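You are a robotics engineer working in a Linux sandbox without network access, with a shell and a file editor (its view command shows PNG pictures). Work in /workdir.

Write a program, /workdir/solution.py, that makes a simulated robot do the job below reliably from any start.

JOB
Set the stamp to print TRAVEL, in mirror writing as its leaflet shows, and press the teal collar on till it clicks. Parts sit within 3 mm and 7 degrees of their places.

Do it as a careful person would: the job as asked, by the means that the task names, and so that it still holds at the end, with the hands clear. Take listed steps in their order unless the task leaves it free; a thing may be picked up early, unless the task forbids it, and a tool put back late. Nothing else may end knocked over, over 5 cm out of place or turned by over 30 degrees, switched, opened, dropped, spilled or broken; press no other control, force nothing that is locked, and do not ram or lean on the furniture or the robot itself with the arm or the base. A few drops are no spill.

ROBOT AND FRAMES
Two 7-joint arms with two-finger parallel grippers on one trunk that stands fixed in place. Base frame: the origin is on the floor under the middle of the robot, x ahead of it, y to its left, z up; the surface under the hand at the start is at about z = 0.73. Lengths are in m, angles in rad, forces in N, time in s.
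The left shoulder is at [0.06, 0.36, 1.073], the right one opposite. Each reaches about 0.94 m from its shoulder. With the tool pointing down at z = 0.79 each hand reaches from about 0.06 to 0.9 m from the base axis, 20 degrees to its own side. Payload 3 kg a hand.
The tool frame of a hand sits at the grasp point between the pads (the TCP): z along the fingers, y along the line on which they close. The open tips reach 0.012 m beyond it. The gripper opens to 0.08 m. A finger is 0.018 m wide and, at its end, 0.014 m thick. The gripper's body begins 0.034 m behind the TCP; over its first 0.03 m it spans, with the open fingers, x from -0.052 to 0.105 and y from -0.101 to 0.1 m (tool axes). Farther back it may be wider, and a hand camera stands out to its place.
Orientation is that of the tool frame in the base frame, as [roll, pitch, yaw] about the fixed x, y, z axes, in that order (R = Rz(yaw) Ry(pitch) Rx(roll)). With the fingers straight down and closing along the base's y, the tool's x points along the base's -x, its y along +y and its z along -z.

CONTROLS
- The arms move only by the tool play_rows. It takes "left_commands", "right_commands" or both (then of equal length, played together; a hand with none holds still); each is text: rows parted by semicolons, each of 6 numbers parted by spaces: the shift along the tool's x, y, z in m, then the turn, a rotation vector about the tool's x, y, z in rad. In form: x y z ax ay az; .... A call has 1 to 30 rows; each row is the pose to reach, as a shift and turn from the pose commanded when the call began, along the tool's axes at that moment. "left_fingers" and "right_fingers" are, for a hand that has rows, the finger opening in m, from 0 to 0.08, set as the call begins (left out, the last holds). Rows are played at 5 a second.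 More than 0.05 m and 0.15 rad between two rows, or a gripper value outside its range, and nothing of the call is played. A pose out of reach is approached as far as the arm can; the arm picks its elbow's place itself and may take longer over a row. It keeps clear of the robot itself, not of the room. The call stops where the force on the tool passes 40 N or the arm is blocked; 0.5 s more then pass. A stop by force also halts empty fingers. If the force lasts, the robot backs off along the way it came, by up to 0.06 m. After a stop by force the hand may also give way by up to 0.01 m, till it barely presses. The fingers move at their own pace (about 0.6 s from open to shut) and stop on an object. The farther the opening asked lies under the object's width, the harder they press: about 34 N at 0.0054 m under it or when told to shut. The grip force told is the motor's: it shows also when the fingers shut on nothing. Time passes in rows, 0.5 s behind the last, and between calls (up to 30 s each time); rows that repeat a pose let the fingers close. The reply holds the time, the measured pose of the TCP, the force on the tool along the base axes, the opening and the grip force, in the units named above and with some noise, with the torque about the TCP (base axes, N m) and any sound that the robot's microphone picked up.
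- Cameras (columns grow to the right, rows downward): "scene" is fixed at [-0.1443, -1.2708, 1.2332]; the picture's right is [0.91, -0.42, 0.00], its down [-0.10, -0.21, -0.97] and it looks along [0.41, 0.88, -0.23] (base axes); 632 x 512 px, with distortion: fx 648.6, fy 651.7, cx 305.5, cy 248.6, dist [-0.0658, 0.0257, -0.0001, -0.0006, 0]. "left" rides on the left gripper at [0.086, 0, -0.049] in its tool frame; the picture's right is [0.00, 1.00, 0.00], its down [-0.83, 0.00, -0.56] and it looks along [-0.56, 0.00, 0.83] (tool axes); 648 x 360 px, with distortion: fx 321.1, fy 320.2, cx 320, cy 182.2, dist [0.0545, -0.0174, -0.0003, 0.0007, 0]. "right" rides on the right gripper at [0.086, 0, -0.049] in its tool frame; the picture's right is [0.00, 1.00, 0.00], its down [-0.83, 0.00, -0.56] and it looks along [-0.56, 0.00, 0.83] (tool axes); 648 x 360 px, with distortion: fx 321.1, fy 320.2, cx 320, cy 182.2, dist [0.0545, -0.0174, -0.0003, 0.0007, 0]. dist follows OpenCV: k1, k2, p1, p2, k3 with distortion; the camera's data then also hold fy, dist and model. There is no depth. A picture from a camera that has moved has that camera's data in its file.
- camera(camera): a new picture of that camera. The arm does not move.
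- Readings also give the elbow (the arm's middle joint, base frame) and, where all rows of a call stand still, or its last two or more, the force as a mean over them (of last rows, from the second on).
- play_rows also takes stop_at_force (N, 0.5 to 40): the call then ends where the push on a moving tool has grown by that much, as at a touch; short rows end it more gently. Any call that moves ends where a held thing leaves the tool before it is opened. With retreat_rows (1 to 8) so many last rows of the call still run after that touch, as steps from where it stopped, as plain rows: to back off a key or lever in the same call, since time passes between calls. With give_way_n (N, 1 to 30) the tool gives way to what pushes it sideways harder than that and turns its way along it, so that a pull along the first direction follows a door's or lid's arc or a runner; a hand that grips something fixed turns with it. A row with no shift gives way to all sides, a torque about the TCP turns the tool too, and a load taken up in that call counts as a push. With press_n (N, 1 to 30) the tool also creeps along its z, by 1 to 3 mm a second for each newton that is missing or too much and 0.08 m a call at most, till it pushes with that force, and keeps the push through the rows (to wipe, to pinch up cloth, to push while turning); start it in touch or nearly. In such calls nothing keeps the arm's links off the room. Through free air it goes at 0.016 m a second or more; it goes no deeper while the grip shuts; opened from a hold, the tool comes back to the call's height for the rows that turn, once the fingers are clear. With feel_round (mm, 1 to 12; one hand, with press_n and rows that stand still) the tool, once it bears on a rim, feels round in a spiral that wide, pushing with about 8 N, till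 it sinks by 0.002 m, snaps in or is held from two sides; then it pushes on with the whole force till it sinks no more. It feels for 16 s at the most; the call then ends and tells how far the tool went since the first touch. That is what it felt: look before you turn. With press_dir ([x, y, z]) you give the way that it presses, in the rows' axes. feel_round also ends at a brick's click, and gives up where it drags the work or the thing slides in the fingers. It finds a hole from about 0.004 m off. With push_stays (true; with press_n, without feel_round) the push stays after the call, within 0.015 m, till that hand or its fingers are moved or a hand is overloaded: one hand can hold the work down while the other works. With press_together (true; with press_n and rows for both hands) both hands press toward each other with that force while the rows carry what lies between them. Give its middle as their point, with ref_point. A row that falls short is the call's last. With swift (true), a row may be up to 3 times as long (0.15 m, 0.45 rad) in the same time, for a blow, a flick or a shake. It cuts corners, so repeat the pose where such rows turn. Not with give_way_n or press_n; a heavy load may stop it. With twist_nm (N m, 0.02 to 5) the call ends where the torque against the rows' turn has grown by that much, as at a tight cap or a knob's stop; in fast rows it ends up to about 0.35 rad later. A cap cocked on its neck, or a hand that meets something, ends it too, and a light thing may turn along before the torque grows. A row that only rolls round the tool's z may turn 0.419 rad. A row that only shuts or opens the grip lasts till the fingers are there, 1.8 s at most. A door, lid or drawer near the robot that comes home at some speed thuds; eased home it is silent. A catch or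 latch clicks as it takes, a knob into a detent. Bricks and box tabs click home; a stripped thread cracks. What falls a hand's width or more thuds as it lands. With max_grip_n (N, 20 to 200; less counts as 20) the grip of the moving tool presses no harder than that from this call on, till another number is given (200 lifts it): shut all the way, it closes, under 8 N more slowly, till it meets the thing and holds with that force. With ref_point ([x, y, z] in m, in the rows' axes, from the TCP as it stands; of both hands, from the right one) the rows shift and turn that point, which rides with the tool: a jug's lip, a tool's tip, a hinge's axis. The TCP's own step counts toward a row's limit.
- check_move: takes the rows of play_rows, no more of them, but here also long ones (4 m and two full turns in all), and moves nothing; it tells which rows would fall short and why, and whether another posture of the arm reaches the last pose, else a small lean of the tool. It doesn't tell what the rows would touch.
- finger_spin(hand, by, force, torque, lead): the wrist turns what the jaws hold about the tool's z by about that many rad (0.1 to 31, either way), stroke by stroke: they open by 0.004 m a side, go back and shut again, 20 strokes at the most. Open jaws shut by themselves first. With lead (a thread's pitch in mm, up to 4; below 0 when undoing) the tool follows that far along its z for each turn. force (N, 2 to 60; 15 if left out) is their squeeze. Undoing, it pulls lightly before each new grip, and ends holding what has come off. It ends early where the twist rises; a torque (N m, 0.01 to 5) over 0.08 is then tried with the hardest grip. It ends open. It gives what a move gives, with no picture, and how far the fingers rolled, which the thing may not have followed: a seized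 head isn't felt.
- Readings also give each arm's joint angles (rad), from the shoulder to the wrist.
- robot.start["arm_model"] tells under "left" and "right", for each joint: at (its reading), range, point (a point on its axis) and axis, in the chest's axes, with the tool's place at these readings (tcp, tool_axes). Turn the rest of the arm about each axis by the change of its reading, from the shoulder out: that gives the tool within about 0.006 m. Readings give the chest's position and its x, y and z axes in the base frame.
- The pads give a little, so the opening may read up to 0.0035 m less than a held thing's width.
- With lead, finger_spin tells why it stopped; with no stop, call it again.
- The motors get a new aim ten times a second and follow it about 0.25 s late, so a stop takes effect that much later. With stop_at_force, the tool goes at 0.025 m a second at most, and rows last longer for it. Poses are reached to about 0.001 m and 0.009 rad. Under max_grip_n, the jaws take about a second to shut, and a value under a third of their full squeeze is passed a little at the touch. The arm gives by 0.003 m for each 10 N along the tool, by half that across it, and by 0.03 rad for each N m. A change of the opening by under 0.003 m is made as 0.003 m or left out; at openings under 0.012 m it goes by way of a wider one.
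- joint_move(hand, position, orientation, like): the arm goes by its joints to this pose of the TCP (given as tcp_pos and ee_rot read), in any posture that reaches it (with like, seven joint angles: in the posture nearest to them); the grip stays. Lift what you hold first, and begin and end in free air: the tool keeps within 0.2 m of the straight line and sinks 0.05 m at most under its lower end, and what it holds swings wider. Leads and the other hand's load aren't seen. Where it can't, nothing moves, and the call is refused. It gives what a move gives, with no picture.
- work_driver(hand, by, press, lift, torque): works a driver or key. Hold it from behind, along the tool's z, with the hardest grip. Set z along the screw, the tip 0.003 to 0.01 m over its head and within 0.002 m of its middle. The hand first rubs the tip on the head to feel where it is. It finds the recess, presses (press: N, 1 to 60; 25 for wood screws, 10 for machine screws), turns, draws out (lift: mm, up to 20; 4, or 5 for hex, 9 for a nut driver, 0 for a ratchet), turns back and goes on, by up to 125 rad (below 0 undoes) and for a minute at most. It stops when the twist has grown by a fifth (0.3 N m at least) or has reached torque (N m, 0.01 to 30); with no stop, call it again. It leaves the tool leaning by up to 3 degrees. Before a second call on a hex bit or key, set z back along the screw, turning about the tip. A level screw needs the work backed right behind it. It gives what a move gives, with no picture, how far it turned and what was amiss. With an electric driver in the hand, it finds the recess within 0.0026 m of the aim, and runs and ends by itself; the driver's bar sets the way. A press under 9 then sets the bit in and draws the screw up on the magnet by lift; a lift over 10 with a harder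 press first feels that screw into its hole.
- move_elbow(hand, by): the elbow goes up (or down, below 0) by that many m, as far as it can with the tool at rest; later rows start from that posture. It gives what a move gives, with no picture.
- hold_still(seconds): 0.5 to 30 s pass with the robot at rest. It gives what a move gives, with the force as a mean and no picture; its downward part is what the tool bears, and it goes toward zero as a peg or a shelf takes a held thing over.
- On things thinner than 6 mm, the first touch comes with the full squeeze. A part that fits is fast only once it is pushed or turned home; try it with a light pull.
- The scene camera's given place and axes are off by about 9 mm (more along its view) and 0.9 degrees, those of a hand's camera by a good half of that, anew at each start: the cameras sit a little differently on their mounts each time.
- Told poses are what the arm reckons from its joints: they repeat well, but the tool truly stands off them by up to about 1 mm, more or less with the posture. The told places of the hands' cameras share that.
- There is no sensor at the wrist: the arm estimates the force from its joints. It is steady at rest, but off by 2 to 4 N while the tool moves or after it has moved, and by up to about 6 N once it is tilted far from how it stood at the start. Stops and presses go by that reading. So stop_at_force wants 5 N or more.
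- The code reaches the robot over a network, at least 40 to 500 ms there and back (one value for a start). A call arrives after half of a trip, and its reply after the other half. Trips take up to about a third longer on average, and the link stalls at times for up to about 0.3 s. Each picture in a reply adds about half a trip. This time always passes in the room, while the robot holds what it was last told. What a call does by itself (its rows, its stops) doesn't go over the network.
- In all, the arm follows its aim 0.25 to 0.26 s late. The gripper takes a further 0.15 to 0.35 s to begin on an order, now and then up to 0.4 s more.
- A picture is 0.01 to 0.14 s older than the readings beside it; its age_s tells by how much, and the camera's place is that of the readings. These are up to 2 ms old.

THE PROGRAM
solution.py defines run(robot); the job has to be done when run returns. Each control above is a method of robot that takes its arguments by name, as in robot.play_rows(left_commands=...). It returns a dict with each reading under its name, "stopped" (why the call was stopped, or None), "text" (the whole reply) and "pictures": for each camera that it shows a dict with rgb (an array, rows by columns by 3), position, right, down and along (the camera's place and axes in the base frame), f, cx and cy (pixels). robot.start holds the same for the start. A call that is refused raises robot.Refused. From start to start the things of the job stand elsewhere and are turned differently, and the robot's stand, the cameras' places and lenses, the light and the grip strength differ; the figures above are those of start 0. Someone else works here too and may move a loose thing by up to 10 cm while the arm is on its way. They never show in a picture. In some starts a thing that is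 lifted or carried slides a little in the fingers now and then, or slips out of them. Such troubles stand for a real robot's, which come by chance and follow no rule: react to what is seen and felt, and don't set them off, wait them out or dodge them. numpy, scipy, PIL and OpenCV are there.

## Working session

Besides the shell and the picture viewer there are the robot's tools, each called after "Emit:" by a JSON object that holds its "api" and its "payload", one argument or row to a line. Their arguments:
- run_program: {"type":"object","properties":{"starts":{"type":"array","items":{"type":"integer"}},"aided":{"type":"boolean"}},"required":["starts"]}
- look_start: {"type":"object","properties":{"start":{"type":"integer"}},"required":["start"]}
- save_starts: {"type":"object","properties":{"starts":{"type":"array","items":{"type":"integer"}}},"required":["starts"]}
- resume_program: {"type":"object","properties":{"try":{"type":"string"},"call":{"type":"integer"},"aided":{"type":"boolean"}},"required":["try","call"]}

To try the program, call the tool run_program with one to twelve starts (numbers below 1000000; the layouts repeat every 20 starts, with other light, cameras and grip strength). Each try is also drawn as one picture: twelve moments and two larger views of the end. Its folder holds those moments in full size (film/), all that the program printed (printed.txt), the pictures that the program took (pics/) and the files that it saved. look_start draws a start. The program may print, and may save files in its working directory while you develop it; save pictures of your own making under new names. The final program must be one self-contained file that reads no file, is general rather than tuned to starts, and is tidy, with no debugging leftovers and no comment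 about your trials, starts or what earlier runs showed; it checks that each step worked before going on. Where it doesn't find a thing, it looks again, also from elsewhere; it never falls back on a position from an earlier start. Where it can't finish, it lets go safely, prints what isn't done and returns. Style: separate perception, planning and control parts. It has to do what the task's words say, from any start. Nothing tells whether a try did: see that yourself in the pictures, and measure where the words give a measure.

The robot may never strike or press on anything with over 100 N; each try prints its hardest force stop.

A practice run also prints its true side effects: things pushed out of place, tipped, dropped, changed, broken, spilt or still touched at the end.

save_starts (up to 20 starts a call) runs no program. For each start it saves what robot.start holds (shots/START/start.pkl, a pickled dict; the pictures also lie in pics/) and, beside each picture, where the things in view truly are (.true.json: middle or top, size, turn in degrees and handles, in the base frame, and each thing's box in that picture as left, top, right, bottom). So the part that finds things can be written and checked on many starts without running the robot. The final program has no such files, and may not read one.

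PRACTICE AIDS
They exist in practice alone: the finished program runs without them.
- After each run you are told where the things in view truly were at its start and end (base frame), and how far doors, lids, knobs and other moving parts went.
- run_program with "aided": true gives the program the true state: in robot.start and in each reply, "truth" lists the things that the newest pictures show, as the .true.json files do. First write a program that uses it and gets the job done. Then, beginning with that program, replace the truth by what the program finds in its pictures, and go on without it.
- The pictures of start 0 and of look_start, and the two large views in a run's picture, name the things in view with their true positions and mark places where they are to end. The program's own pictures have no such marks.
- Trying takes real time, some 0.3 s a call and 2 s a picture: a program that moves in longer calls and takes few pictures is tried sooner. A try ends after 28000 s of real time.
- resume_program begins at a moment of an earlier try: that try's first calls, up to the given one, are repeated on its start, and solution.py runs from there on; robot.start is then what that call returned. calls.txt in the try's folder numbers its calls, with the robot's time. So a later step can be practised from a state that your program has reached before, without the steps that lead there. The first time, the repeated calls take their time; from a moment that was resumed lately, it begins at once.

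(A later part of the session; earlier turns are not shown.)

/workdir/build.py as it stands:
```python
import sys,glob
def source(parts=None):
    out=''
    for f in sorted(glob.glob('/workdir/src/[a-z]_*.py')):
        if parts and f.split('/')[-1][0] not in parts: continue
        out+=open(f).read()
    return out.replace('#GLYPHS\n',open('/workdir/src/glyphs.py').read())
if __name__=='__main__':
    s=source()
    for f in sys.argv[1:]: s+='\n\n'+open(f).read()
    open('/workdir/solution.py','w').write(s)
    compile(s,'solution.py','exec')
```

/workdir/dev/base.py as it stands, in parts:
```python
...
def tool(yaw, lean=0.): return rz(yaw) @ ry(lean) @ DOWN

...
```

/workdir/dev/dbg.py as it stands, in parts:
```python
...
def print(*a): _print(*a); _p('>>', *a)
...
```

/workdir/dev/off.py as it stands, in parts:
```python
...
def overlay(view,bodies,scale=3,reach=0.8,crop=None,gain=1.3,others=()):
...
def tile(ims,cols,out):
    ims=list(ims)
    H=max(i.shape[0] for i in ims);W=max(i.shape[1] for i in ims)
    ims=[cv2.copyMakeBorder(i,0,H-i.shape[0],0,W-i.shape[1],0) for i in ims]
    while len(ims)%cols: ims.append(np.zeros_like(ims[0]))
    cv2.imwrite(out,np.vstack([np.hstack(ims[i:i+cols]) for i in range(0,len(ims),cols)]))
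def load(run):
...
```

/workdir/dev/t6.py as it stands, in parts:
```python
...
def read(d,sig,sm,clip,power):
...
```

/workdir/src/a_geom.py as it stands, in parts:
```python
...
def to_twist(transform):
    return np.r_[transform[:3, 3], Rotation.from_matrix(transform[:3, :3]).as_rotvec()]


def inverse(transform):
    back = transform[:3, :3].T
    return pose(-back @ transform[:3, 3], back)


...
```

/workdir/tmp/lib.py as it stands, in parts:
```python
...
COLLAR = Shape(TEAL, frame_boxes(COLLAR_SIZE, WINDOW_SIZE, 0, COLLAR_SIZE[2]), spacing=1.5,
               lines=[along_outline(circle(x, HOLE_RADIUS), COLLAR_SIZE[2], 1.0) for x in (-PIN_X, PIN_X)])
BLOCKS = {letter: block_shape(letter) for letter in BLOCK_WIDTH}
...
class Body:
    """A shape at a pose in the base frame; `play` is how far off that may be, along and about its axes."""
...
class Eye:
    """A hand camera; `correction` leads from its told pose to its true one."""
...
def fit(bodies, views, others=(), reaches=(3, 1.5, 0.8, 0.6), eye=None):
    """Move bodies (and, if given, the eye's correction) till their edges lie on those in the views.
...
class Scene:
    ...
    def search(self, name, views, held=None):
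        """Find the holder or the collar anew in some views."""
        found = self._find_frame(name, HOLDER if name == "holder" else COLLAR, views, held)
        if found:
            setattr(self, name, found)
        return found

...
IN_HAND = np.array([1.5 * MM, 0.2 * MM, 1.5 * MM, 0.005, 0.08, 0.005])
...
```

Emit:
{"api": "run_program", "payload": {
  "starts": [121,122,123,124,125,126,127,128],
  "aided": true
}}

```text
start 121: the program ran to its end; ended at 404 s after 220 calls; force stops 0; side effects: none; picture: runs/014_start121/film.png
truly, at the start (base frame, m): type holder middle [0.361, 0.008, 0.743], turned 69.0 degrees; letter l block middle [0.414, 0.267, 0.744], turned 97.0 degrees; letter e block middle [0.45, 0.072, 0.744], turned -10.0 degrees; letter v block middle [0.611, 0.002, 0.744], turned -7.0 degrees; letter a block middle [0.279, 0.048, 0.744], turned -107.0 degrees; letter r block middle [0.62, -0.061, 0.744], turned -176.0 degrees; letter t block middle [0.484, 0.148, 0.744], turned 173.0 degrees; locking collar middle [0.365, -0.228, 0.734], turned -154.0 degrees; letter s block middle [0.502, 0.315, 0.744], turned -85.0 degrees; letter o block middle [0.552, -0.24, 0.744], turned -96.0 degrees; stamp leaflet middle [0.757, -0.032, 0.863], turned -86.0 degrees; tape hub middle [0.484, -0.403, 0.757], turned -90.0 degrees; tape hub middle [0.4, -0.403, 0.757], turned -90.0 degrees
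truly, at the end (base frame, m): type holder middle [0.361, 0.007, 0.743], turned 69.0 degrees; letter l block middle [0.346, -0.033, 0.756], turned 69.0 degrees; letter e block middle [0.351, -0.018, 0.756], turned 69.0 degrees; letter v block middle [0.357, -0.002, 0.756], turned 70.0 degrees; letter a block middle [0.363, 0.015, 0.756], turned 70.0 degrees; letter r block middle [0.37, 0.031, 0.756], turned 70.0 degrees; letter t block middle [0.375, 0.047, 0.756], turned 70.0 degrees; locking collar middle [0.361, 0.007, 0.755], turned -110.0 degrees; tape hub middle [0.4, -0.487, 0.757], turned -90.0 degrees; tape hub middle [0.484, -0.487, 0.757], turned -90.0 degrees; tape hub middle [0.4, -0.403, 0.757], turned -90.0 degrees; tape hub middle [0.484, -0.403, 0.757], turned -90.0 degrees; hub block middle [0.442, -0.445, 0.739], turned -90.0 degrees; letter s block middle [0.502, 0.315, 0.744], turned -85.0 degrees; dispenser leaflet middle [0.731, -0.66, 0.863], turned -90.0 degrees; letter o block middle [0.552, -0.24, 0.744], turned -96.0 degrees
The stamp is set to TRAVEL and its collar has clicked.

start 122: the program ran to its end; ended at 556 s after 262 calls; force stops 0; side effects: none; picture: runs/014_start122/film.png
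truly, at the start (base frame, m): type holder middle [0.509, 0.192, 0.743], turned 43.0 degrees; letter l block middle [0.383, 0.249, 0.744], turned 105.0 degrees; letter e block middle [0.504, 0.075, 0.744], turned 44.0 degrees; letter v block middle [0.282, 0.016, 0.744], turned 132.0 degrees; letter a block middle [0.618, 0.102, 0.744], turned -57.0 degrees; letter r block middle [0.397, 0.121, 0.744], turned 2.0 degrees; letter t block middle [0.697, 0.346, 0.744], turned 154.0 degrees; locking collar middle [0.418, -0.13, 0.734], turned -82.0 degrees; letter s block middle [0.502, 0.415, 0.744], turned -85.0 degrees; stamp leaflet middle [0.757, 0.094, 0.863], turned -88.0 degrees; letter o block middle [0.552, -0.14, 0.744], turned -96.0 degrees
truly, at the end (base frame, m): type holder middle [0.509, 0.192, 0.743], turned 44.0 degrees; letter l block middle [0.479, 0.162, 0.756], turned 44.0 degrees; letter e block middle [0.49, 0.174, 0.756], turned 44.0 degrees; letter v block middle [0.502, 0.185, 0.756], turned 44.0 degrees; letter a block middle [0.515, 0.198, 0.756], turned 44.0 degrees; letter r block middle [0.527, 0.21, 0.756], turned 44.0 degrees; letter t block middle [0.539, 0.221, 0.756], turned 44.0 degrees; locking collar middle [0.509, 0.192, 0.755], turned -136.0 degrees; tape hub middle [0.4, -0.387, 0.757], turned -90.0 degrees; tape hub middle [0.484, -0.387, 0.757], turned -90.0 degrees; letter s block middle [0.502, 0.415, 0.744], turned -85.0 degrees; hub block middle [0.442, -0.345, 0.739], turned -90.0 degrees; tape hub middle [0.4, -0.303, 0.757], turned -90.0 degrees; tape hub middle [0.484, -0.303, 0.757], turned -90.0 degrees; dispenser leaflet middle [0.731, -0.56, 0.863], turned -90.0 degrees
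Again, as the A has slid in the fingers.
The stamp is set to TRAVEL and its collar has clicked.

start 123: the program ran to its end; ended at 445 s after 246 calls; force stops 0; side effects: none; picture: runs/014_start123/film.png
truly, at the start (base frame, m): type holder middle [0.508, -0.035, 0.743], turned 156.0 degrees; letter l block middle [0.535, 0.104, 0.744], turned 36.0 degrees; letter e block middle [0.349, 0.096, 0.744], turned 142.0 degrees; letter v block middle [0.327, -0.31, 0.744], turned 86.0 degrees; letter a block middle [0.55, -0.119, 0.744], turned -45.0 degrees; letter r block middle [0.645, -0.229, 0.744], turned 146.0 degrees; letter t block middle [0.468, 0.114, 0.744], turned -99.0 degrees; locking collar middle [0.395, -0.192, 0.734], turned -29.0 degrees; letter s block middle [0.552, 0.215, 0.744], turned -85.0 degrees; stamp leaflet middle [0.78, 0.047, 0.863], turned -104.0 degrees; letter o block middle [0.602, -0.34, 0.744], turned -96.0 degrees; tape hub middle [0.534, -0.503, 0.757], turned -90.0 degrees; tape hub middle [0.45, -0.503, 0.757], turned -90.0 degrees; hub block middle [0.492, -0.545, 0.739], turned -90.0 degrees
truly, at the end (base frame, m): type holder middle [0.508, -0.035, 0.743], turned 156.0 degrees; letter l block middle [0.546, -0.052, 0.756], turned 157.0 degrees; letter e block middle [0.532, -0.046, 0.756], turned 157.0 degrees; letter v block middle [0.517, -0.039, 0.756], turned 157.0 degrees; letter a block middle [0.5, -0.032, 0.756], turned 157.0 degrees; letter r block middle [0.485, -0.026, 0.756], turned 157.0 degrees; letter t block middle [0.469, -0.019, 0.756], turned 157.0 degrees; locking collar middle [0.508, -0.035, 0.755], turned -23.0 degrees; tape hub middle [0.45, -0.503, 0.757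], turned -90.0 degrees; tape hub middle [0.45, -0.587, 0.757], turned -90.0 degrees; tape hub middle [0.534, -0.503, 0.757], turned -90.0 degrees; hub block middle [0.492, -0.545, 0.739], turned -90.0 degrees; tape hub middle [0.534, -0.587, 0.757], turned -90.0 degrees; letter o block middle [0.602, -0.34, 0.744], turned -96.0 degrees
Again, as the fingers did not find the T.
Again, as the T does not stand as it seemed to.
Again, as the fingers met something on the way to the collar.
The stamp is set to TRAVEL and its collar has clicked.

start 124: the program ran to its end; ended at 1344 s after 477 calls; force stops 0; side effects: none; picture: runs/014_start124/film.png
truly, at the start (base frame, m): type holder middle [0.503, 0.173, 0.743], turned 4.0 degrees; letter l block middle [0.466, -0.004, 0.744], turned -77.0 degrees; letter e block middle [0.572, 0.299, 0.744], turned 49.0 degrees; letter v block middle [0.584, 0.092, 0.744], turned 129.0 degrees; letter a block middle [0.595, -0.034, 0.744], turned -83.0 degrees; letter r block middle [0.44, 0.098, 0.744], turned 68.0 degrees; letter t block middle [0.349, 0.028, 0.744], turned -55.0 degrees; locking collar middle [0.425, -0.2, 0.734], turned -7.0 degrees; letter s block middle [0.502, 0.315, 0.744], turned -85.0 degrees; letter o block middle [0.552, -0.24, 0.744], turned -96.0 degrees
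truly, at the end (base frame, m): type holder middle [0.503, 0.173, 0.743], turned 4.0 degrees; letter l block middle [0.466, -0.004, 0.744], turned -77.0 degrees; letter e block middle [0.572, 0.299, 0.744], turned 49.0 degrees; letter v block middle [0.584, 0.092, 0.744], turned 129.0 degrees; letter a block middle [0.595, -0.034, 0.744], turned -83.0 degrees; letter r block middle [0.44, 0.098, 0.744], turned 68.0 degrees; letter t block middle [0.484, 0.208, 0.744], turned 1.0 degrees; locking collar middle [0.425, -0.2, 0.734], turned -7.0 degrees; tape hub middle [0.4, -0.487, 0.757], turned -90.0 degrees; tape hub middle [0.484, -0.487, 0.757], turned -90.0 degrees; tape hub middle [0.4, -0.403, 0.757], turned -90.0 degrees; tape hub middle [0.484, -0.403, 0.757], turned -90.0 degrees; hub block middle [0.442, -0.445, 0.739], turned -90.0 degrees; letter s block middle [0.502, 0.315, 0.744], turned -85.0 degrees; dispenser leaflet middle [0.731, -0.66, 0.863], turned -90.0 degrees; letter o block middle [0.552, -0.24, 0.744], turned -96.0 degrees
Again, as the T slipped out of the fingers.
Again, as the hand has no room at the T.
Again, as the T does not stand as it seemed to.
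Not done: T, R, A, V, E, L, collar (the T could not be set).

start 125: the program ran to its end; ended at 457 s after 215 calls; force stops 0; side effects: none; picture: runs/014_start125/film.png
truly, at the start (base frame, m): type holder middle [0.417, 0.039, 0.743], turned -63.0 degrees; letter l block middle [0.458, 0.27, 0.744], turned 114.0 degrees; letter e block middle [0.606, 0.319, 0.744], turned -171.0 degrees; letter v block middle [0.565, -0.068, 0.744], turned -175.0 degrees; letter a block middle [0.568, 0.027, 0.744], turned -31.0 degrees; letter r block middle [0.551, 0.147, 0.744], turned -117.0 degrees; letter t block middle [0.678, 0.286, 0.744], turned -75.0 degrees; locking collar middle [0.372, -0.201, 0.734], turned -179.0 degrees; stamp leaflet middle [0.776, 0.011, 0.863], turned -94.0 degrees; letter o block middle [0.552, -0.24, 0.744], turned -96.0 degrees; letter s block middle [0.502, 0.315, 0.744], turned -85.0 degrees; tape hub middle [0.484, -0.403, 0.757], turned -90.0 degrees
truly, at the end (base frame, m): type holder middle [0.417, 0.039, 0.743], turned -63.0 degrees; letter l block middle [0.436, 0.001, 0.756], turned 116.0 degrees; letter e block middle [0.429, 0.016, 0.756], turned 117.0 degrees; letter v block middle [0.421, 0.03, 0.756], turned 116.0 degrees; letter a block middle [0.413, 0.047, 0.756], turned 116.0 degrees; letter r block middle [0.406, 0.062, 0.756], turned 117.0 degrees; letter t block middle [0.398, 0.077, 0.756], turned 117.0 degrees; locking collar middle [0.417, 0.039, 0.755], turned -63.0 degrees; tape hub middle [0.4, -0.487, 0.757], turned -90.0 degrees; tape hub middle [0.484, -0.487, 0.757], turned -90.0 degrees; tape hub middle [0.4, -0.403, 0.757], turned -90.0 degrees; tape hub middle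 [0.484, -0.403, 0.757], turned -90.0 degrees; hub block middle [0.442, -0.445, 0.739], turned -90.0 degrees; letter s block middle [0.502, 0.315, 0.744], turned -85.0 degrees; dispenser leaflet middle [0.731, -0.66, 0.863], turned -90.0 degrees; letter o block middle [0.552, -0.24, 0.744], turned -96.0 degrees
The stamp is set to TRAVEL and its collar has clicked.

start 126: the program ran to its end; ended at 473 s after 228 calls; force stops 0; side effects: none; picture: runs/014_start126/film.png
truly, at the start (base frame, m): type holder middle [0.471, 0.124, 0.743], turned -54.0 degrees; letter l block middle [0.469, 0.003, 0.744], turned -129.0 degrees; letter e block middle [0.596, -0.187, 0.744], turned 168.0 degrees; letter v block middle [0.521, 0.019, 0.744], turned -23.0 degrees; letter a block middle [0.591, 0.259, 0.744], turned -113.0 degrees; letter r block middle [0.433, -0.072, 0.744], turned -29.0 degrees; letter t block middle [0.561, 0.178, 0.744], turned -17.0 degrees; locking collar middle [0.456, -0.18, 0.734], turned 83.0 degrees; letter s block middle [0.502, 0.265, 0.744], turned -85.0 degrees; letter o block middle [0.552, -0.29, 0.744], turned -96.0 degrees; stamp leaflet middle [0.739, -0.012, 0.863], turned -85.0 degrees; tape hub middle [0.484, -0.453, 0.757], turned -90.0 degrees; tape hub middle [0.4, -0.453, 0.757], turned -90.0 degrees; hub block middle [0.442, -0.495, 0.739], turned -90.0 degrees; tape hub middle [0.484, -0.537, 0.757], turned -90.0 degrees
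truly, at the end (base frame, m): type holder middle [0.471, 0.124, 0.743], turned -54.0 degrees; letter l block middle [0.496, 0.09, 0.756], turned 127.0 degrees; letter e block middle [0.487, 0.103, 0.756], turned 127.0 degrees; letter v block middle [0.477, 0.116, 0.756], turned 127.0 degrees; letter a block middle [0.466, 0.13, 0.756], turned 127.0 degrees; letter r block middle [0.456, 0.144, 0.756], turned 127.0 degrees; letter t block middle [0.446, 0.158, 0.756], turned 127.0 degrees; locking collar middle [0.471, 0.124, 0.755], turned 126.0 degrees; tape hub middle [0.4, -0.537, 0.757], turned -90.0 degrees; tape hub middle [0.4, -0.453, 0.757], turned -90.0 degrees; tape hub middle [0.484, -0.537, 0.757], turned -90.0 degrees; tape hub middle [0.484, -0.453, 0.757], turned -90.0 degrees; hub block middle [0.442, -0.495, 0.739], turned -90.0 degrees; letter o block middle [0.552, -0.29, 0.744], turned -96.0 degrees; letter s block middle [0.502, 0.265, 0.744], turned -85.0 degrees
Again, as the fingers did not find the A.
Again, as the A does not stand as it seemed to.
The stamp is set to TRAVEL and its collar has clicked.

start 127: the program ran to its end; ended at 432 s after 205 calls; force stops 0; side effects: none; picture: runs/014_start127/film.png
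truly, at the start (base frame, m): type holder middle [0.438, 0.046, 0.743], turned -130.0 degrees; letter l block middle [0.52, 0.224, 0.744], turned -146.0 degrees; letter e block middle [0.461, 0.19, 0.744], turned -67.0 degrees; letter v block middle [0.447, -0.053, 0.744], turned 121.0 degrees; letter a block middle [0.396, 0.232, 0.744], turned -136.0 degrees; letter r block middle [0.404, 0.175, 0.744], turned -13.0 degrees; letter t block middle [0.387, 0.388, 0.744], turned -102.0 degrees; locking collar middle [0.379, -0.152, 0.734], turned 126.0 degrees; letter s block middle [0.502, 0.415, 0.744], turned -85.0 degrees; letter o block middle [0.552, -0.14, 0.744], turned -96.0 degrees; stamp leaflet middle [0.721, 0.218, 0.863], turned -98.0 degrees; tape hub middle [0.484, -0.303, 0.757], turned -90.0 degrees
truly, at the end (base frame, m): type holder middle [0.438, 0.046, 0.743], turned -130.0 degrees; letter l block middle [0.411, 0.014, 0.756], turned 50.0 degrees; letter e block middle [0.422, 0.026, 0.756], turned 50.0 degrees; letter v block middle [0.432, 0.038, 0.756], turned 50.0 degrees; letter a block middle [0.444, 0.052, 0.756], turned 50.0 degrees; letter r block middle [0.455, 0.065, 0.756], turned 50.0 degrees; letter t block middle [0.465, 0.078, 0.756], turned 50.0 degrees; locking collar middle [0.438, 0.046, 0.755], turned 50.0 degrees; tape hub middle [0.4, -0.387, 0.757], turned -90.0 degrees; tape hub middle [0.484, -0.387, 0.757], turned -90.0 degrees; letter s block middle [0.502, 0.415, 0.744], turned -85.0 degrees; hub block middle [0.442, -0.345, 0.739], turned -90.0 degrees; tape hub middle [0.4, -0.303, 0.757], turned -90.0 degrees; tape hub middle [0.484, -0.303, 0.757], turned -90.0 degrees; dispenser leaflet middle [0.731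, -0.56, 0.863], turned -90.0 degrees
The stamp is set to TRAVEL and its collar has clicked.

start 128: the program ran to its end; ended at 521 s after 264 calls; force stops 0; side effects: none; picture: runs/014_start128/film.png
truly, at the start (base frame, m): type holder middle [0.462, 0.134, 0.743], turned -60.0 degrees; letter l block middle [0.435, 0.258, 0.744], turned -54.0 degrees; letter e block middle [0.612, 0.253, 0.744], turned -112.0 degrees; letter v block middle [0.615, 0.199, 0.744], turned 69.0 degrees; letter a block middle [0.629, -0.053, 0.744], turned 112.0 degrees; letter r block middle [0.569, 0.151, 0.744], turned 142.0 degrees; letter t block middle [0.719, 0.326, 0.744], turned 8.0 degrees; locking collar middle [0.438, -0.126, 0.734], turned -117.0 degrees; letter s block middle [0.552, 0.315, 0.744], turned -85.0 degrees; letter o block middle [0.602, -0.24, 0.744], turned -96.0 degrees; stamp leaflet middle [0.823, 0.042, 0.863], turned -85.0 degrees; tape hub middle [0.45, -0.403, 0.757], turned -90.0 degrees; tape hub middle [0.534, -0.403, 0.757], turned -90.0 degrees
truly, at the end (base frame, m): type holder middle [0.462, 0.134, 0.743], turned -60.0 degrees; letter l block middle [0.483, 0.098, 0.756], turned 120.0 degrees; letter e block middle [0.475, 0.112, 0.756], turned 120.0 degrees; letter v block middle [0.467, 0.126, 0.756], turned 120.0 degrees; letter a block middle [0.458, 0.142, 0.756], turned 120.0 degrees; letter r block middle [0.449, 0.157, 0.756], turned 120.0 degrees; letter t block middle [0.441, 0.171, 0.756], turned 120.0 degrees; locking collar middle [0.462, 0.134, 0.755], turned -60.0 degrees; tape hub middle [0.45, -0.487, 0.757], turned -90.0 degrees; tape hub middle [0.45, -0.403, 0.757], turned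 -90.0 degrees; tape hub middle [0.534, -0.487, 0.757], turned -90.0 degrees; hub block middle [0.492, -0.445, 0.739], turned -90.0 degrees; tape hub middle [0.534, -0.403, 0.757], turned -90.0 degrees; letter s block middle [0.552, 0.315, 0.744], turned -85.0 degrees
Again, as the collar has slid in the fingers.
The stamp is set to TRAVEL and its collar has clicked.
```

```bash
cd /workdir; cat > tmp/ev.sh <<'E'
#!/bin/bash
# events of a run
for d in /workdir/runs/$1*; do echo "##### $(basename $d) $(tail -1 $d/trace.txt)"; python3 - $d <<'P'
import sys,re
L=open(sys.argv[1]+'/trace.txt').read().split('\n');last=None
for i,l in enumerate(L):
    show=l.startswith('>>') or 'heard' in l or 'look round' in l or 'q3' in l or 'leant' in l or 'joint move' in l
    if ' in hand ' in l:
        show|=last is not None; last=l
    if l.startswith((' take','==')): last=None
    if ' truth ' in l and not any(k in ' '.join(L[max(0,i-3):i]) for k in ('entered','pressed','stopped in row')): show=True
    if 'stopped in row' in l and not re.search(r'z (2[234]|3[56])\.',l): show=True
    if l.startswith(' survey') and i>3: l=' survey';show=True
    if show: print(l[:170])
P
done
E
chmod +x tmp/ev.sh; tmp/ev.sh 014
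```

```text
##### 014_start121 cpu 31
   #212 t 390 z 33.4 F [-5.1, -1.8, 18.1] w 0.0451  ['heard: snap']
>> The stamp is set to TRAVEL and its collar has clicked.
##### 014_start122 cpu 34
     #38 t 134 truth T ([0.697, 0.349, 0.744], 170.0, 1)
     #101 t 264 truth A ([0.621, 0.102, 0.744], -73.0, 0)
>> Again, as the A has slid in the fingers.
   #188 t 427 z 42.1 F [1.7, -1.9, 3.5] w 0.0214 stopped in row 6 (left hand): the force on the tool changed by as much as w 
   #253 t 534 z 33.2 F [-3.2, 2.0, 18.3] w 0.0451  ['heard: snap']
>> The stamp is set to TRAVEL and its collar has clicked.
##### 014_start123 cpu 35
     #41 t 120 truth T ([0.415, 0.174, 0.744], -105.0, 0)
>> Again, as the fingers did not find the T.
>> Again, as the T does not stand as it seemed to.
   #201 t 386 z 12.5 F [0.3, 0.4, 0.5] w 0.0603 stopped in row 9 (left hand): the force on the tool changed by as much as w 
>> Again, as the fingers met something on the way to the collar.
   #237 t 425 z 33.5 F [-9.1, 5.5, 23.1] w 0.045  ['heard: snap']
>> The stamp is set to TRAVEL and its collar has clicked.
##### 014_start124 cpu 313
   #48 t 149 z 75.0 F [-1.3, -0.5, 0.2] w 0.0 stopped in row 15 (left hand): the held thing left the tool; the commanded  
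>> Again, as the T slipped out of the fingers.
 look round T
 survey
 survey
 survey
>> Again, as the hand has no room at the T.
 look round T
>> Again, as the T does not stand as it seemed to.
 survey
 survey
 survey
 survey
>> Not done: T, R, A, V, E, L, collar (the T could not be set).
##### 014_start125 cpu 33
   #149 t 345 z 42.4 F [1.2, 1.0, -2.3] w 0.0214 stopped in row 5 (left hand): the force on the tool changed by as much as w 
   #207 t 440 z 34.0 F [-3.5, 1.5, 17.5] w 0.0451  ['heard: snap']
>> The stamp is set to TRAVEL and its collar has clicked.
##### 014_start126 cpu 36
     #94 t 246 truth A ([0.606, 0.314, 0.744], -105.0, 0)
     #95 t 248 truth A ([0.617, 0.352, 0.744], -107.0, 0)
>> Again, as the fingers did not find the A.
>> Again, as the A does not stand as it seemed to.
   #220 t 456 z 33.4 F [-6.4, -5.2, 19.4] w 0.0451  ['heard: snap']
>> The stamp is set to TRAVEL and its collar has clicked.
##### 014_start127 cpu 32
   #98 t 251 z 42.0 F [-0.3, 0.7, 0.4] w 0.0213 stopped in row 8 (left hand): the force on the tool changed by as much as w 
   #196 t 412 z 33.4 F [-4.7, 5.0, 14.4] w 0.0449  ['heard: snap']
>> The stamp is set to TRAVEL and its collar has clicked.
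##### 014_start128 cpu 35
   #86 t 228 z 37.8 F [0.1, 0.7, 0.1] w 0.0214 stopped in row 8 (left hand): the force on the tool changed by as much as w 
   #116 t 272 z 43.6 F [-0.8, 0.1, 0.9] w 0.0214 stopped in row 5 (left hand): the force on the tool changed by as much as w 
   #123 t 281 z 38.0 F [-1.4, 0.2, 0.7] w 0.0214 stopped in row 8 (left hand): the force on the tool changed by as much as w 
>> Again, as the collar has slid in the fingers.
   #223 t 462 z 16.5 F [-1.9, 0.9, 0.0] w 0.0449 stopped in row 8 (left hand): the force on the tool changed by as much as w 
   #256 t 505 z 33.7 F [-4.7, 0.1, 18.6] w 0.0451  ['heard: snap']
>> The stamp is set to TRAVEL and its collar has clicked.
```

```bash
cd /workdir; echo; sed -n '/take left T/,$p' runs/014_start124/trace.txt | cut -c1-330 | head -50; echo; grep -B9 -A8 'has slid' runs/014_start122/trace.txt | cut -c1-200; echo;  grep -B6 -A8 'has slid' runs/014_start128/trace.txt | cut -c1-200; echo; grep -B5 -A3 'met something' runs/014_start123/trace.txt | cut -c1-200
cat > tmp/x.py <<'E'
import sys; sys.path.insert(0,'/workdir/dev')
from off import *
V,B,leaf,eyes,L=load('runs/014_start124')
for i in range(16,24):
    print(i,[t for t in L[i][4] if t['name']=='letter t block'])
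ims=[overlay(V[i],[],scale=2,crop=((0.484,0.208,0.744),500,400),gain=1.5) for i in range(17,21)]
tile(ims,4,'tmp/a.png')
E
python3 tmp/x.py
```

```text
 take left T (0.3492 0.0282 0.0 yaw -55.0) heading -0 cost 0.0
    fit #44 p16 m 0.78 T 0.91 0.86 n183 [ -0.2  -0.3   0.   -0.3  -0.  -14. ]
  width 0.0212
     #48 t 149 in hand T [ 2.3 35.  60.9] tilt 179
   #48 t 149 z 75.0 F [-1.3, -0.5, 0.2] w 0.0 stopped in row 15 (left hand): the held thing left the tool; the commanded  
>> Again, as the T slipped out of the fingers.
     #49 t 150 truth T ([0.484, 0.208, 0.744], 1.0, 179)
 look round T
== T #58 t 174
 survey A(0.5940 -0.0339 0.0 yaw -85.0) R(0.4399 0.0976 0.0 yaw 70.0) S(0.5022 0.3151 0.0 yaw -85.0) E(0.5722 0.2990 0.0 yaw 50.0) V(0.5847 0.0916 0.0 yaw 130.0) O(0.5517 -0.2399 0.0 yaw -95.0) L(0.4660 -0.0050 0.0 yaw -75.0) S(0.4148 -0.6156 0.0 yaw 0.0) S(0.9471 -0.5328 0.0 yaw 85.0) holder(0.5029 0.1728 0.0 yaw 3.8) collar(0.
== T #112 t 294
 survey R(0.4401 0.0975 0.0 yaw 70.0) S(0.5021 0.3152 0.0 yaw -85.0) A(0.5940 -0.0339 0.0 yaw -80.0) E(0.5720 0.2989 0.0 yaw 50.0) V(0.5850 0.0915 0.0 yaw 130.0) O(0.5518 -0.2400 0.0 yaw -90.0) L(0.4659 -0.0049 0.0 yaw -75.0) S(0.4149 -0.6154 0.0 yaw 5.0) S(0.9458 -0.5319 0.0 yaw 90.0) holder(0.5029 0.1728 0.0 yaw 3.8) collar(0.
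== T #169 t 452
 survey R(0.4400 0.0973 0.0 yaw 70.0) S(0.5021 0.3150 0.0 yaw -85.0) A(0.5948 -0.0340 0.0 yaw -85.0) E(0.5721 0.2987 0.0 yaw 50.0) V(0.5849 0.0915 0.0 yaw 130.0) O(0.5519 -0.2399 0.0 yaw -90.0) L(0.4657 -0.0050 0.0 yaw -75.0) S(0.4146 -0.6159 0.0 yaw -175.0) holder(0.5029 0.1726 0.0 yaw 3.8) collar(0.4255 -0.1995 0.0 yaw 172.8)
>> Again, as the hand has no room at the T.
== T #226 t 611
 calibrate right
    fit #231 p93 m 0.55 holder 0.72 0.76 n466 [-0.4  1.1 -0.5  0.3  0.5  0.7]
    fit #233 p94 m 0.56 holder 0.80 0.71 n474 [ 0.1  0.2 -0.8 -0.   0.2 -1.4]
    fit #235 p95 m 0.66 holder 0.75 0.88 n449 [-0.3  0.2 -1.  -0.1 -1.5  2.3]
    fit #237 p96 m 0.67 holder 0.82 0.82 n457 [ 0.7 -0.5 -0.7  1.8 -0.7 -5.1]
    fit #237 p96 m 0.71 holder 0.79 0.90 n1847 [-0.6  0.2 -0.2  1.5 -1.   4.1]
    fit #237 p96 m 0.79 holder 0.82 0.96 n466 [-0.3  0.   0.1  0.7  0.4  1.3]
    fit #237 p96 m 0.71 holder 0.82 0.86 n474 [-0.   0.  -0.2  0.6  0.3 -0.2]
    fit #237 p96 m 0.68 holder 0.77 0.88 n448 [ 0.2  0.1 -0.2 -0.3  0.8  2.5]
    fit #237 p96 m 0.80 holder 0.88 0.90 n457 [ 0.  -0.4 -0.5  1.6 -0.9 -3.8]
  eye [  3.76   2.55 -11.23  -2.57  11.99   3.27]
== T #237 t 670
 take right T (0.4143 -0.6155 0.0 yaw 180.0) heading 180 cost 0.0
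 look round T
>> Again, as the T does not stand as it seemed to.
== T #248 t 701
 survey R(0.4402 0.0973 0.0 yaw 70.0) S(0.5024 0.3150 0.0 yaw -85.0) A(0.5943 -0.0335 0.0 yaw -80.0) E(0.5724 0.2987 0.0 yaw 50.0) V(0.5851 0.0913 0.0 yaw 130.0) O(0.5517 -0.2394 0.0 yaw 85.0) L(0.4661 -0.0052 0.0 yaw -75.0) S(0.4145 -0.6175 0.0 yaw -175.0) S(0.9478 -0.5330 0.0 yaw -85.0) holder(0.5030 0.1726 0.0 yaw 3.8) collar
== T #303 t 825
 survey R(0.4398 0.0974 0.0 yaw 70.0) S(0.5021 0.3150 0.0 yaw -85.0) A(0.5953 -0.0327 0.0 yaw -80.0) E(0.5721 0.2987 0.0 yaw 50.0) V(0.5847 0.0914 0.0 yaw 130.0) O(0.5521 -0.2395 0.0 yaw 85.0) L(0.4660 -0.0051 0.0 yaw -75.0) S(0.4149 -0.6177 0.0 yaw -175.0) S(0.9484 -0.5325 0.0 yaw -85.0) holder(0.5027 0.1726 0.0 yaw 3.8) collar
== T #360 t 984
 survey R(0.4399 0.0975 0.0 yaw 70.0) S(0.5020 0.3152 0.0 yaw -85.0) A(0.5953 -0.0329 0.0 yaw -80.0) E(0.5718 0.2989 0.0 yaw 50.0) V(0.5847 0.0916 0.0 yaw 130.0) O(0.5526 -0.2393 0.0 yaw 85.0) L(0.4657 -0.0055 0.0 yaw -75.0) S(0.4148 -0.6177 0.0 yaw -175.0) S(0.9486 -0.5329 0.0 yaw 95.0) holder(0.5029 0.1728 0.0 yaw 3.8) collar(
== T #417 t 1142
 survey R(0.4400 0.0975 0.0 yaw 70.0) S(0.5022 0.3149 0.0 yaw -85.0) A(0.5951 -0.0327 0.0 yaw -85.0) E(0.5722 0.2987 0.0 yaw 50.0) V(0.5848 0.0914 0.0 yaw 130.0) O(0.5523 -0.2393 0.0 yaw -95.0) L(0.4661 -0.0053 0.0 yaw -75.0) S(0.4145 -0.6173 0.0 yaw 5.0) S(0.9491 -0.5331 0.0 yaw -85.0) holder(0.5029 0.1726 0.0 yaw 3.8) collar(0
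>> Not done: T, R, A, V, E, L, collar (the T could not be set).
cpu 313

   #104 t 274 z 23.9 F [2.1, -0.8, -0.8] w 0.0173 stopped in row 9 (left hand): the force on the tool changed by as much as w 
     #105 t 275 truth A ([0.574, 0.104, 0.744], -25.0, 0)
== A #107 t 277
 take left A (0.5737 0.1028 0.0 yaw -25.0) heading -0 cost 0.0
    fit #109 p26 m 0.96 A 0.97 0.99 n185 [ 0.2  0.1 -0.1  0.1 -0.2 -2.1]
  width 0.0214
     #117 t 298 in hand A [-1.2  0.  10.5] tilt 0
    fit #118 p27 m 0.82 holder 0.88 0.93 n294 [ 0.5  0.3 -0.1  0.3  0.3  4.1] | T 0.00 | R 0.00
    fit #118 p27 m 0.38 A 0.64 0.60 n78 [-1.3  0.1 -0.1  1.6 71.6 -0.7]
>> Again, as the A has slid in the fingers.
 put down (0.5574 0.1214 0.0 yaw 43.5)
   #121 t 307 z 24.3 F [0.9, -0.3, 1.2] w 0.0214 stopped in row 11 (left hand): the force on the tool changed by as much as  
     #122 t 308 truth A ([0.558, 0.122, 0.744], 43.0, 0)
== A #124 t 310
 take left A (0.5573 0.1220 0.0 yaw 45.0) heading 180 cost 0.0
    fit #127 p29 m 0.91 A 0.96 0.95 n184 [ -0.    0.    0.    0.1   0.1 -26.9]
  width 0.0213
     #131 t 329 in hand A [ 1.9 -0.2  9.4] tilt 0

 take left collar (0.4383 -0.1260 0.0 yaw 63.1) heading 180 cost 0.0
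    fit #213 p38 m 0.86 collar 0.90 0.95 n593 [ 0.4  0.1 -0.1  0.3  0.2 -2.5]
  width 0.0451
     #219 t 455 in hand collar [-0.2 -0.1 11.6] tilt 0
    fit #220 p39 m 0.62 holder 0.97 0.95 n60 [-0.1  0.2  0.   0.   0.3  7.4] | T 0.62 | R 0.72 | A 0.93 | V 0.63 | E 0.55 | L 0.00
    fit #220 p39 m 0.39 collar 0.58 0.67 n367 [-0.3 -0.1 -3.8  0.5  9.2 -1.9]
>> Again, as the collar has slid in the fingers.
 put down (0.5259 0.1953 0.0 yaw 119.6)
   #223 t 462 z 16.5 F [-1.9, 0.9, 0.0] w 0.0449 stopped in row 8 (left hand): the force on the tool changed by as much as w 
     #224 t 463 truth collar ([0.526, 0.195, 0.734], -60.0, 0)
    fit #226 p40 m 0.81 collar 0.88 0.92 n603 [-0.2 -0.9 -0.2 -0.4 -1.7 -1.3]
    fit #226 p40 m 0.06 collar 0.63 0.09 n541 [-0.7  1.4 -0.1 -0.5 -0.2 -3.7]
    fit #226 p40 m 0.14 collar 0.58 0.25 n562 [-0.4  0.2 -0.2 -0.5 -1.  -2.2]
== collar #226 t 465
 take left collar (0.5262 0.1955 0.0 yaw 119.9) heading 180 cost 0.0

    fit #197 p41 m 0.76 T 0.93 1.00 n135 [-0.5  0.4 -0.2 -0.4 -0.1  0.4] | R 1.00 | A 0.98 | V 0.95 | E 0.99 | L 1.00
== collar #197 t 380
 take left collar (0.3953 -0.1927 0.0 yaw 150.9) heading -0 cost 0.0
    fit #199 p42 m 0.89 collar 0.93 0.95 n514 [ 0.9  0.3 -0.5  0.2  1.7 -0.3]
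   #201 t 386 z 12.5 F [0.3, 0.4, 0.5] w 0.0603 stopped in row 9 (left hand): the force on the tool changed by as much as w 
>> Again, as the fingers met something on the way to the collar.
== collar #202 t 388
 take left collar (0.3944 -0.1926 -0.5 yaw 150.9) heading -0 cost 0.0
    fit #204 p43 m 0.90 collar 0.93 0.96 n514 [-0.   0.2 -0.4  0.   1.1  0.6]
16 [{'name': 'letter t block', 'centre': [0.349, 0.028, 0.744], 'size': [0.017, 0.028, 0.028], 'yaw': -55.0, 'tilt': 0, 'foot_top_z': [0.73, 0.758]}]
17 [{'name': 'letter t block', 'centre': [0.484, 0.208, 0.744], 'size': [0.017, 0.028, 0.028], 'yaw': 1.0, 'tilt': 179, 'foot_top_z': [0.73, 0.758]}]
18 [{'name': 'letter t block', 'centre': [0.484, 0.208, 0.744], 'size': [0.017, 0.028, 0.028], 'yaw': 1.0, 'tilt': 179, 'foot_top_z': [0.73, 0.758]}]
19 [{'name': 'letter t block', 'centre': [0.484, 0.208, 0.744], 'size': [0.017, 0.028, 0.028], 'yaw': 1.0, 'tilt': 179, 'foot_top_z': [0.73, 0.758]}]
20 [{'name': 'letter t block', 'centre': [0.484, 0.208, 0.744], 'size': [0.017, 0.028, 0.028], 'yaw': 1.0, 'tilt': 179, 'foot_top_z': [0.73, 0.758]}]
21 [{'name': 'letter t block', 'centre': [0.484, 0.208, 0.744], 'size': [0.017, 0.028, 0.028], 'yaw': 1.0, 'tilt': 179, 'foot_top_z': [0.73, 0.758]}]
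22 [{'name': 'letter t block', 'centre': [0.484, 0.208, 0.744], 'size': [0.017, 0.028, 0.028], 'yaw': 1.0, 'tilt': 179, 'foot_top_z': [0.73, 0.758]}]
23 [{'name': 'letter t block', 'centre': [0.484, 0.208, 0.744], 'size': [0.017, 0.028, 0.028], 'yaw': 1.0, 'tilt': 179, 'foot_top_z': [0.73, 0.758]}]
```

View /workdir/tmp/a.png

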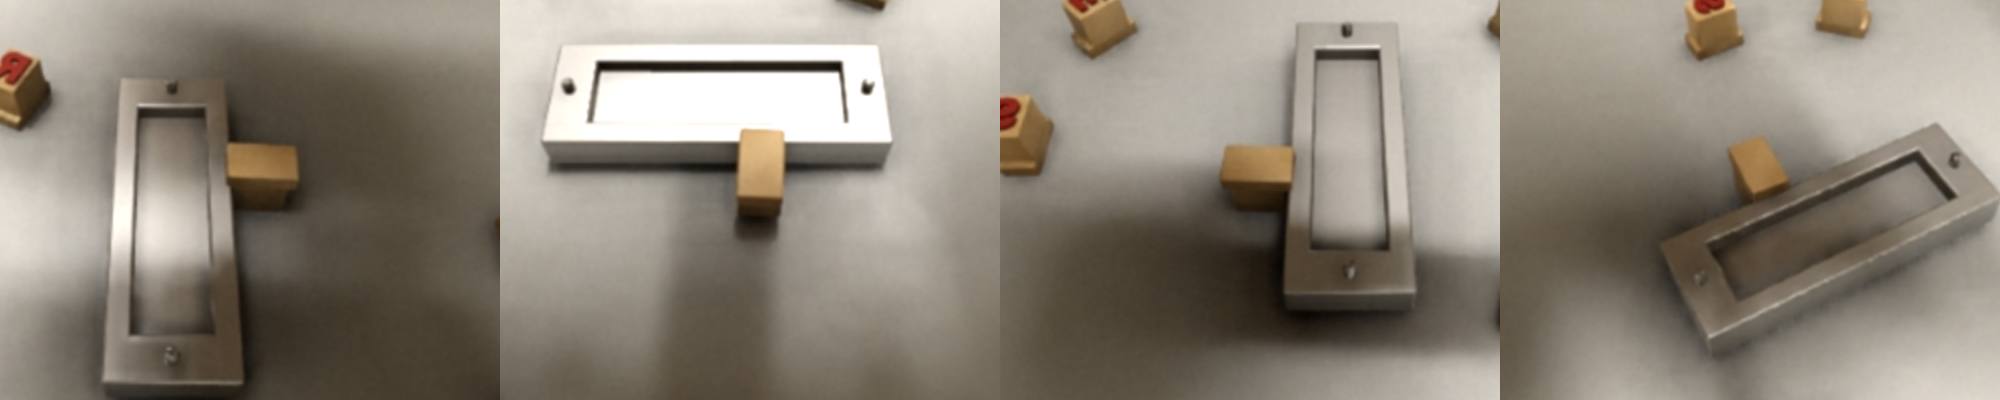

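```bash
cd /workdir && cat > tmp/x.py <<'E'
import sys; sys.path.insert(0,'/workdir/dev')
from off import *
ims=[]
for run,i in (('014_start122',27),('014_start128',39),('009_start135',57),('009_start135',52)):
    V,B,leaf,eyes,L=load('runs/'+run)
    e=L[i];v=V[i];v.eye=Eye();v.eye.correction=e[6]
    b=Body(e[7][0],BLOCKS.get(e[7][0],COLLAR),v.tool@e[7][1],IN_HAND);p=b.pose
    a,=fit([b],[v],[],reaches=(4,3,1.5,.8,.6));print(run,a.share,to_twist(inverse(p)@b.pose)*1000)
    ims.append(overlay(v,[b],scale=1.5,gain=1.5))
tile(ims,2,'tmp/a.png')
ims=[]
for run,i in (('014_start124',18),('014_start122',12),('009_start135',21),('013_start120',19),('014_start127',2),('014_start125',8)):
    V,B,leaf,eyes,L=load('runs/'+run);v=V[i]
    w=v.woodiness-np.median(v.woodiness)
    ims.append(np.clip(v.colours[::-1,::-1,::-1]*1.3,0,255).astype('u1'))
    ims.append(cv2.applyColorMap(np.clip(w[::-1,::-1]*255,0,255).astype('u1'),cv2.COLORMAP_JET))
tile(ims,4,'tmp/b.png')
E
python3 tmp/x.py
```

```text
014_start122 0.6410256410256411 [-1.32  0.06 -0.12  1.6  71.59 -0.73]
014_start128 0.5776566757493188 [-0.33 -0.12 -3.78  0.46  9.2  -1.87]
009_start135 0.9442970822281167 [ 0.19 -0.05 -2.65  1.32 15.   -0.1 ]
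009_start135 0.8901408450704226 [-0.13  0.29 -0.09  0.41 16.9  -3.82]
```

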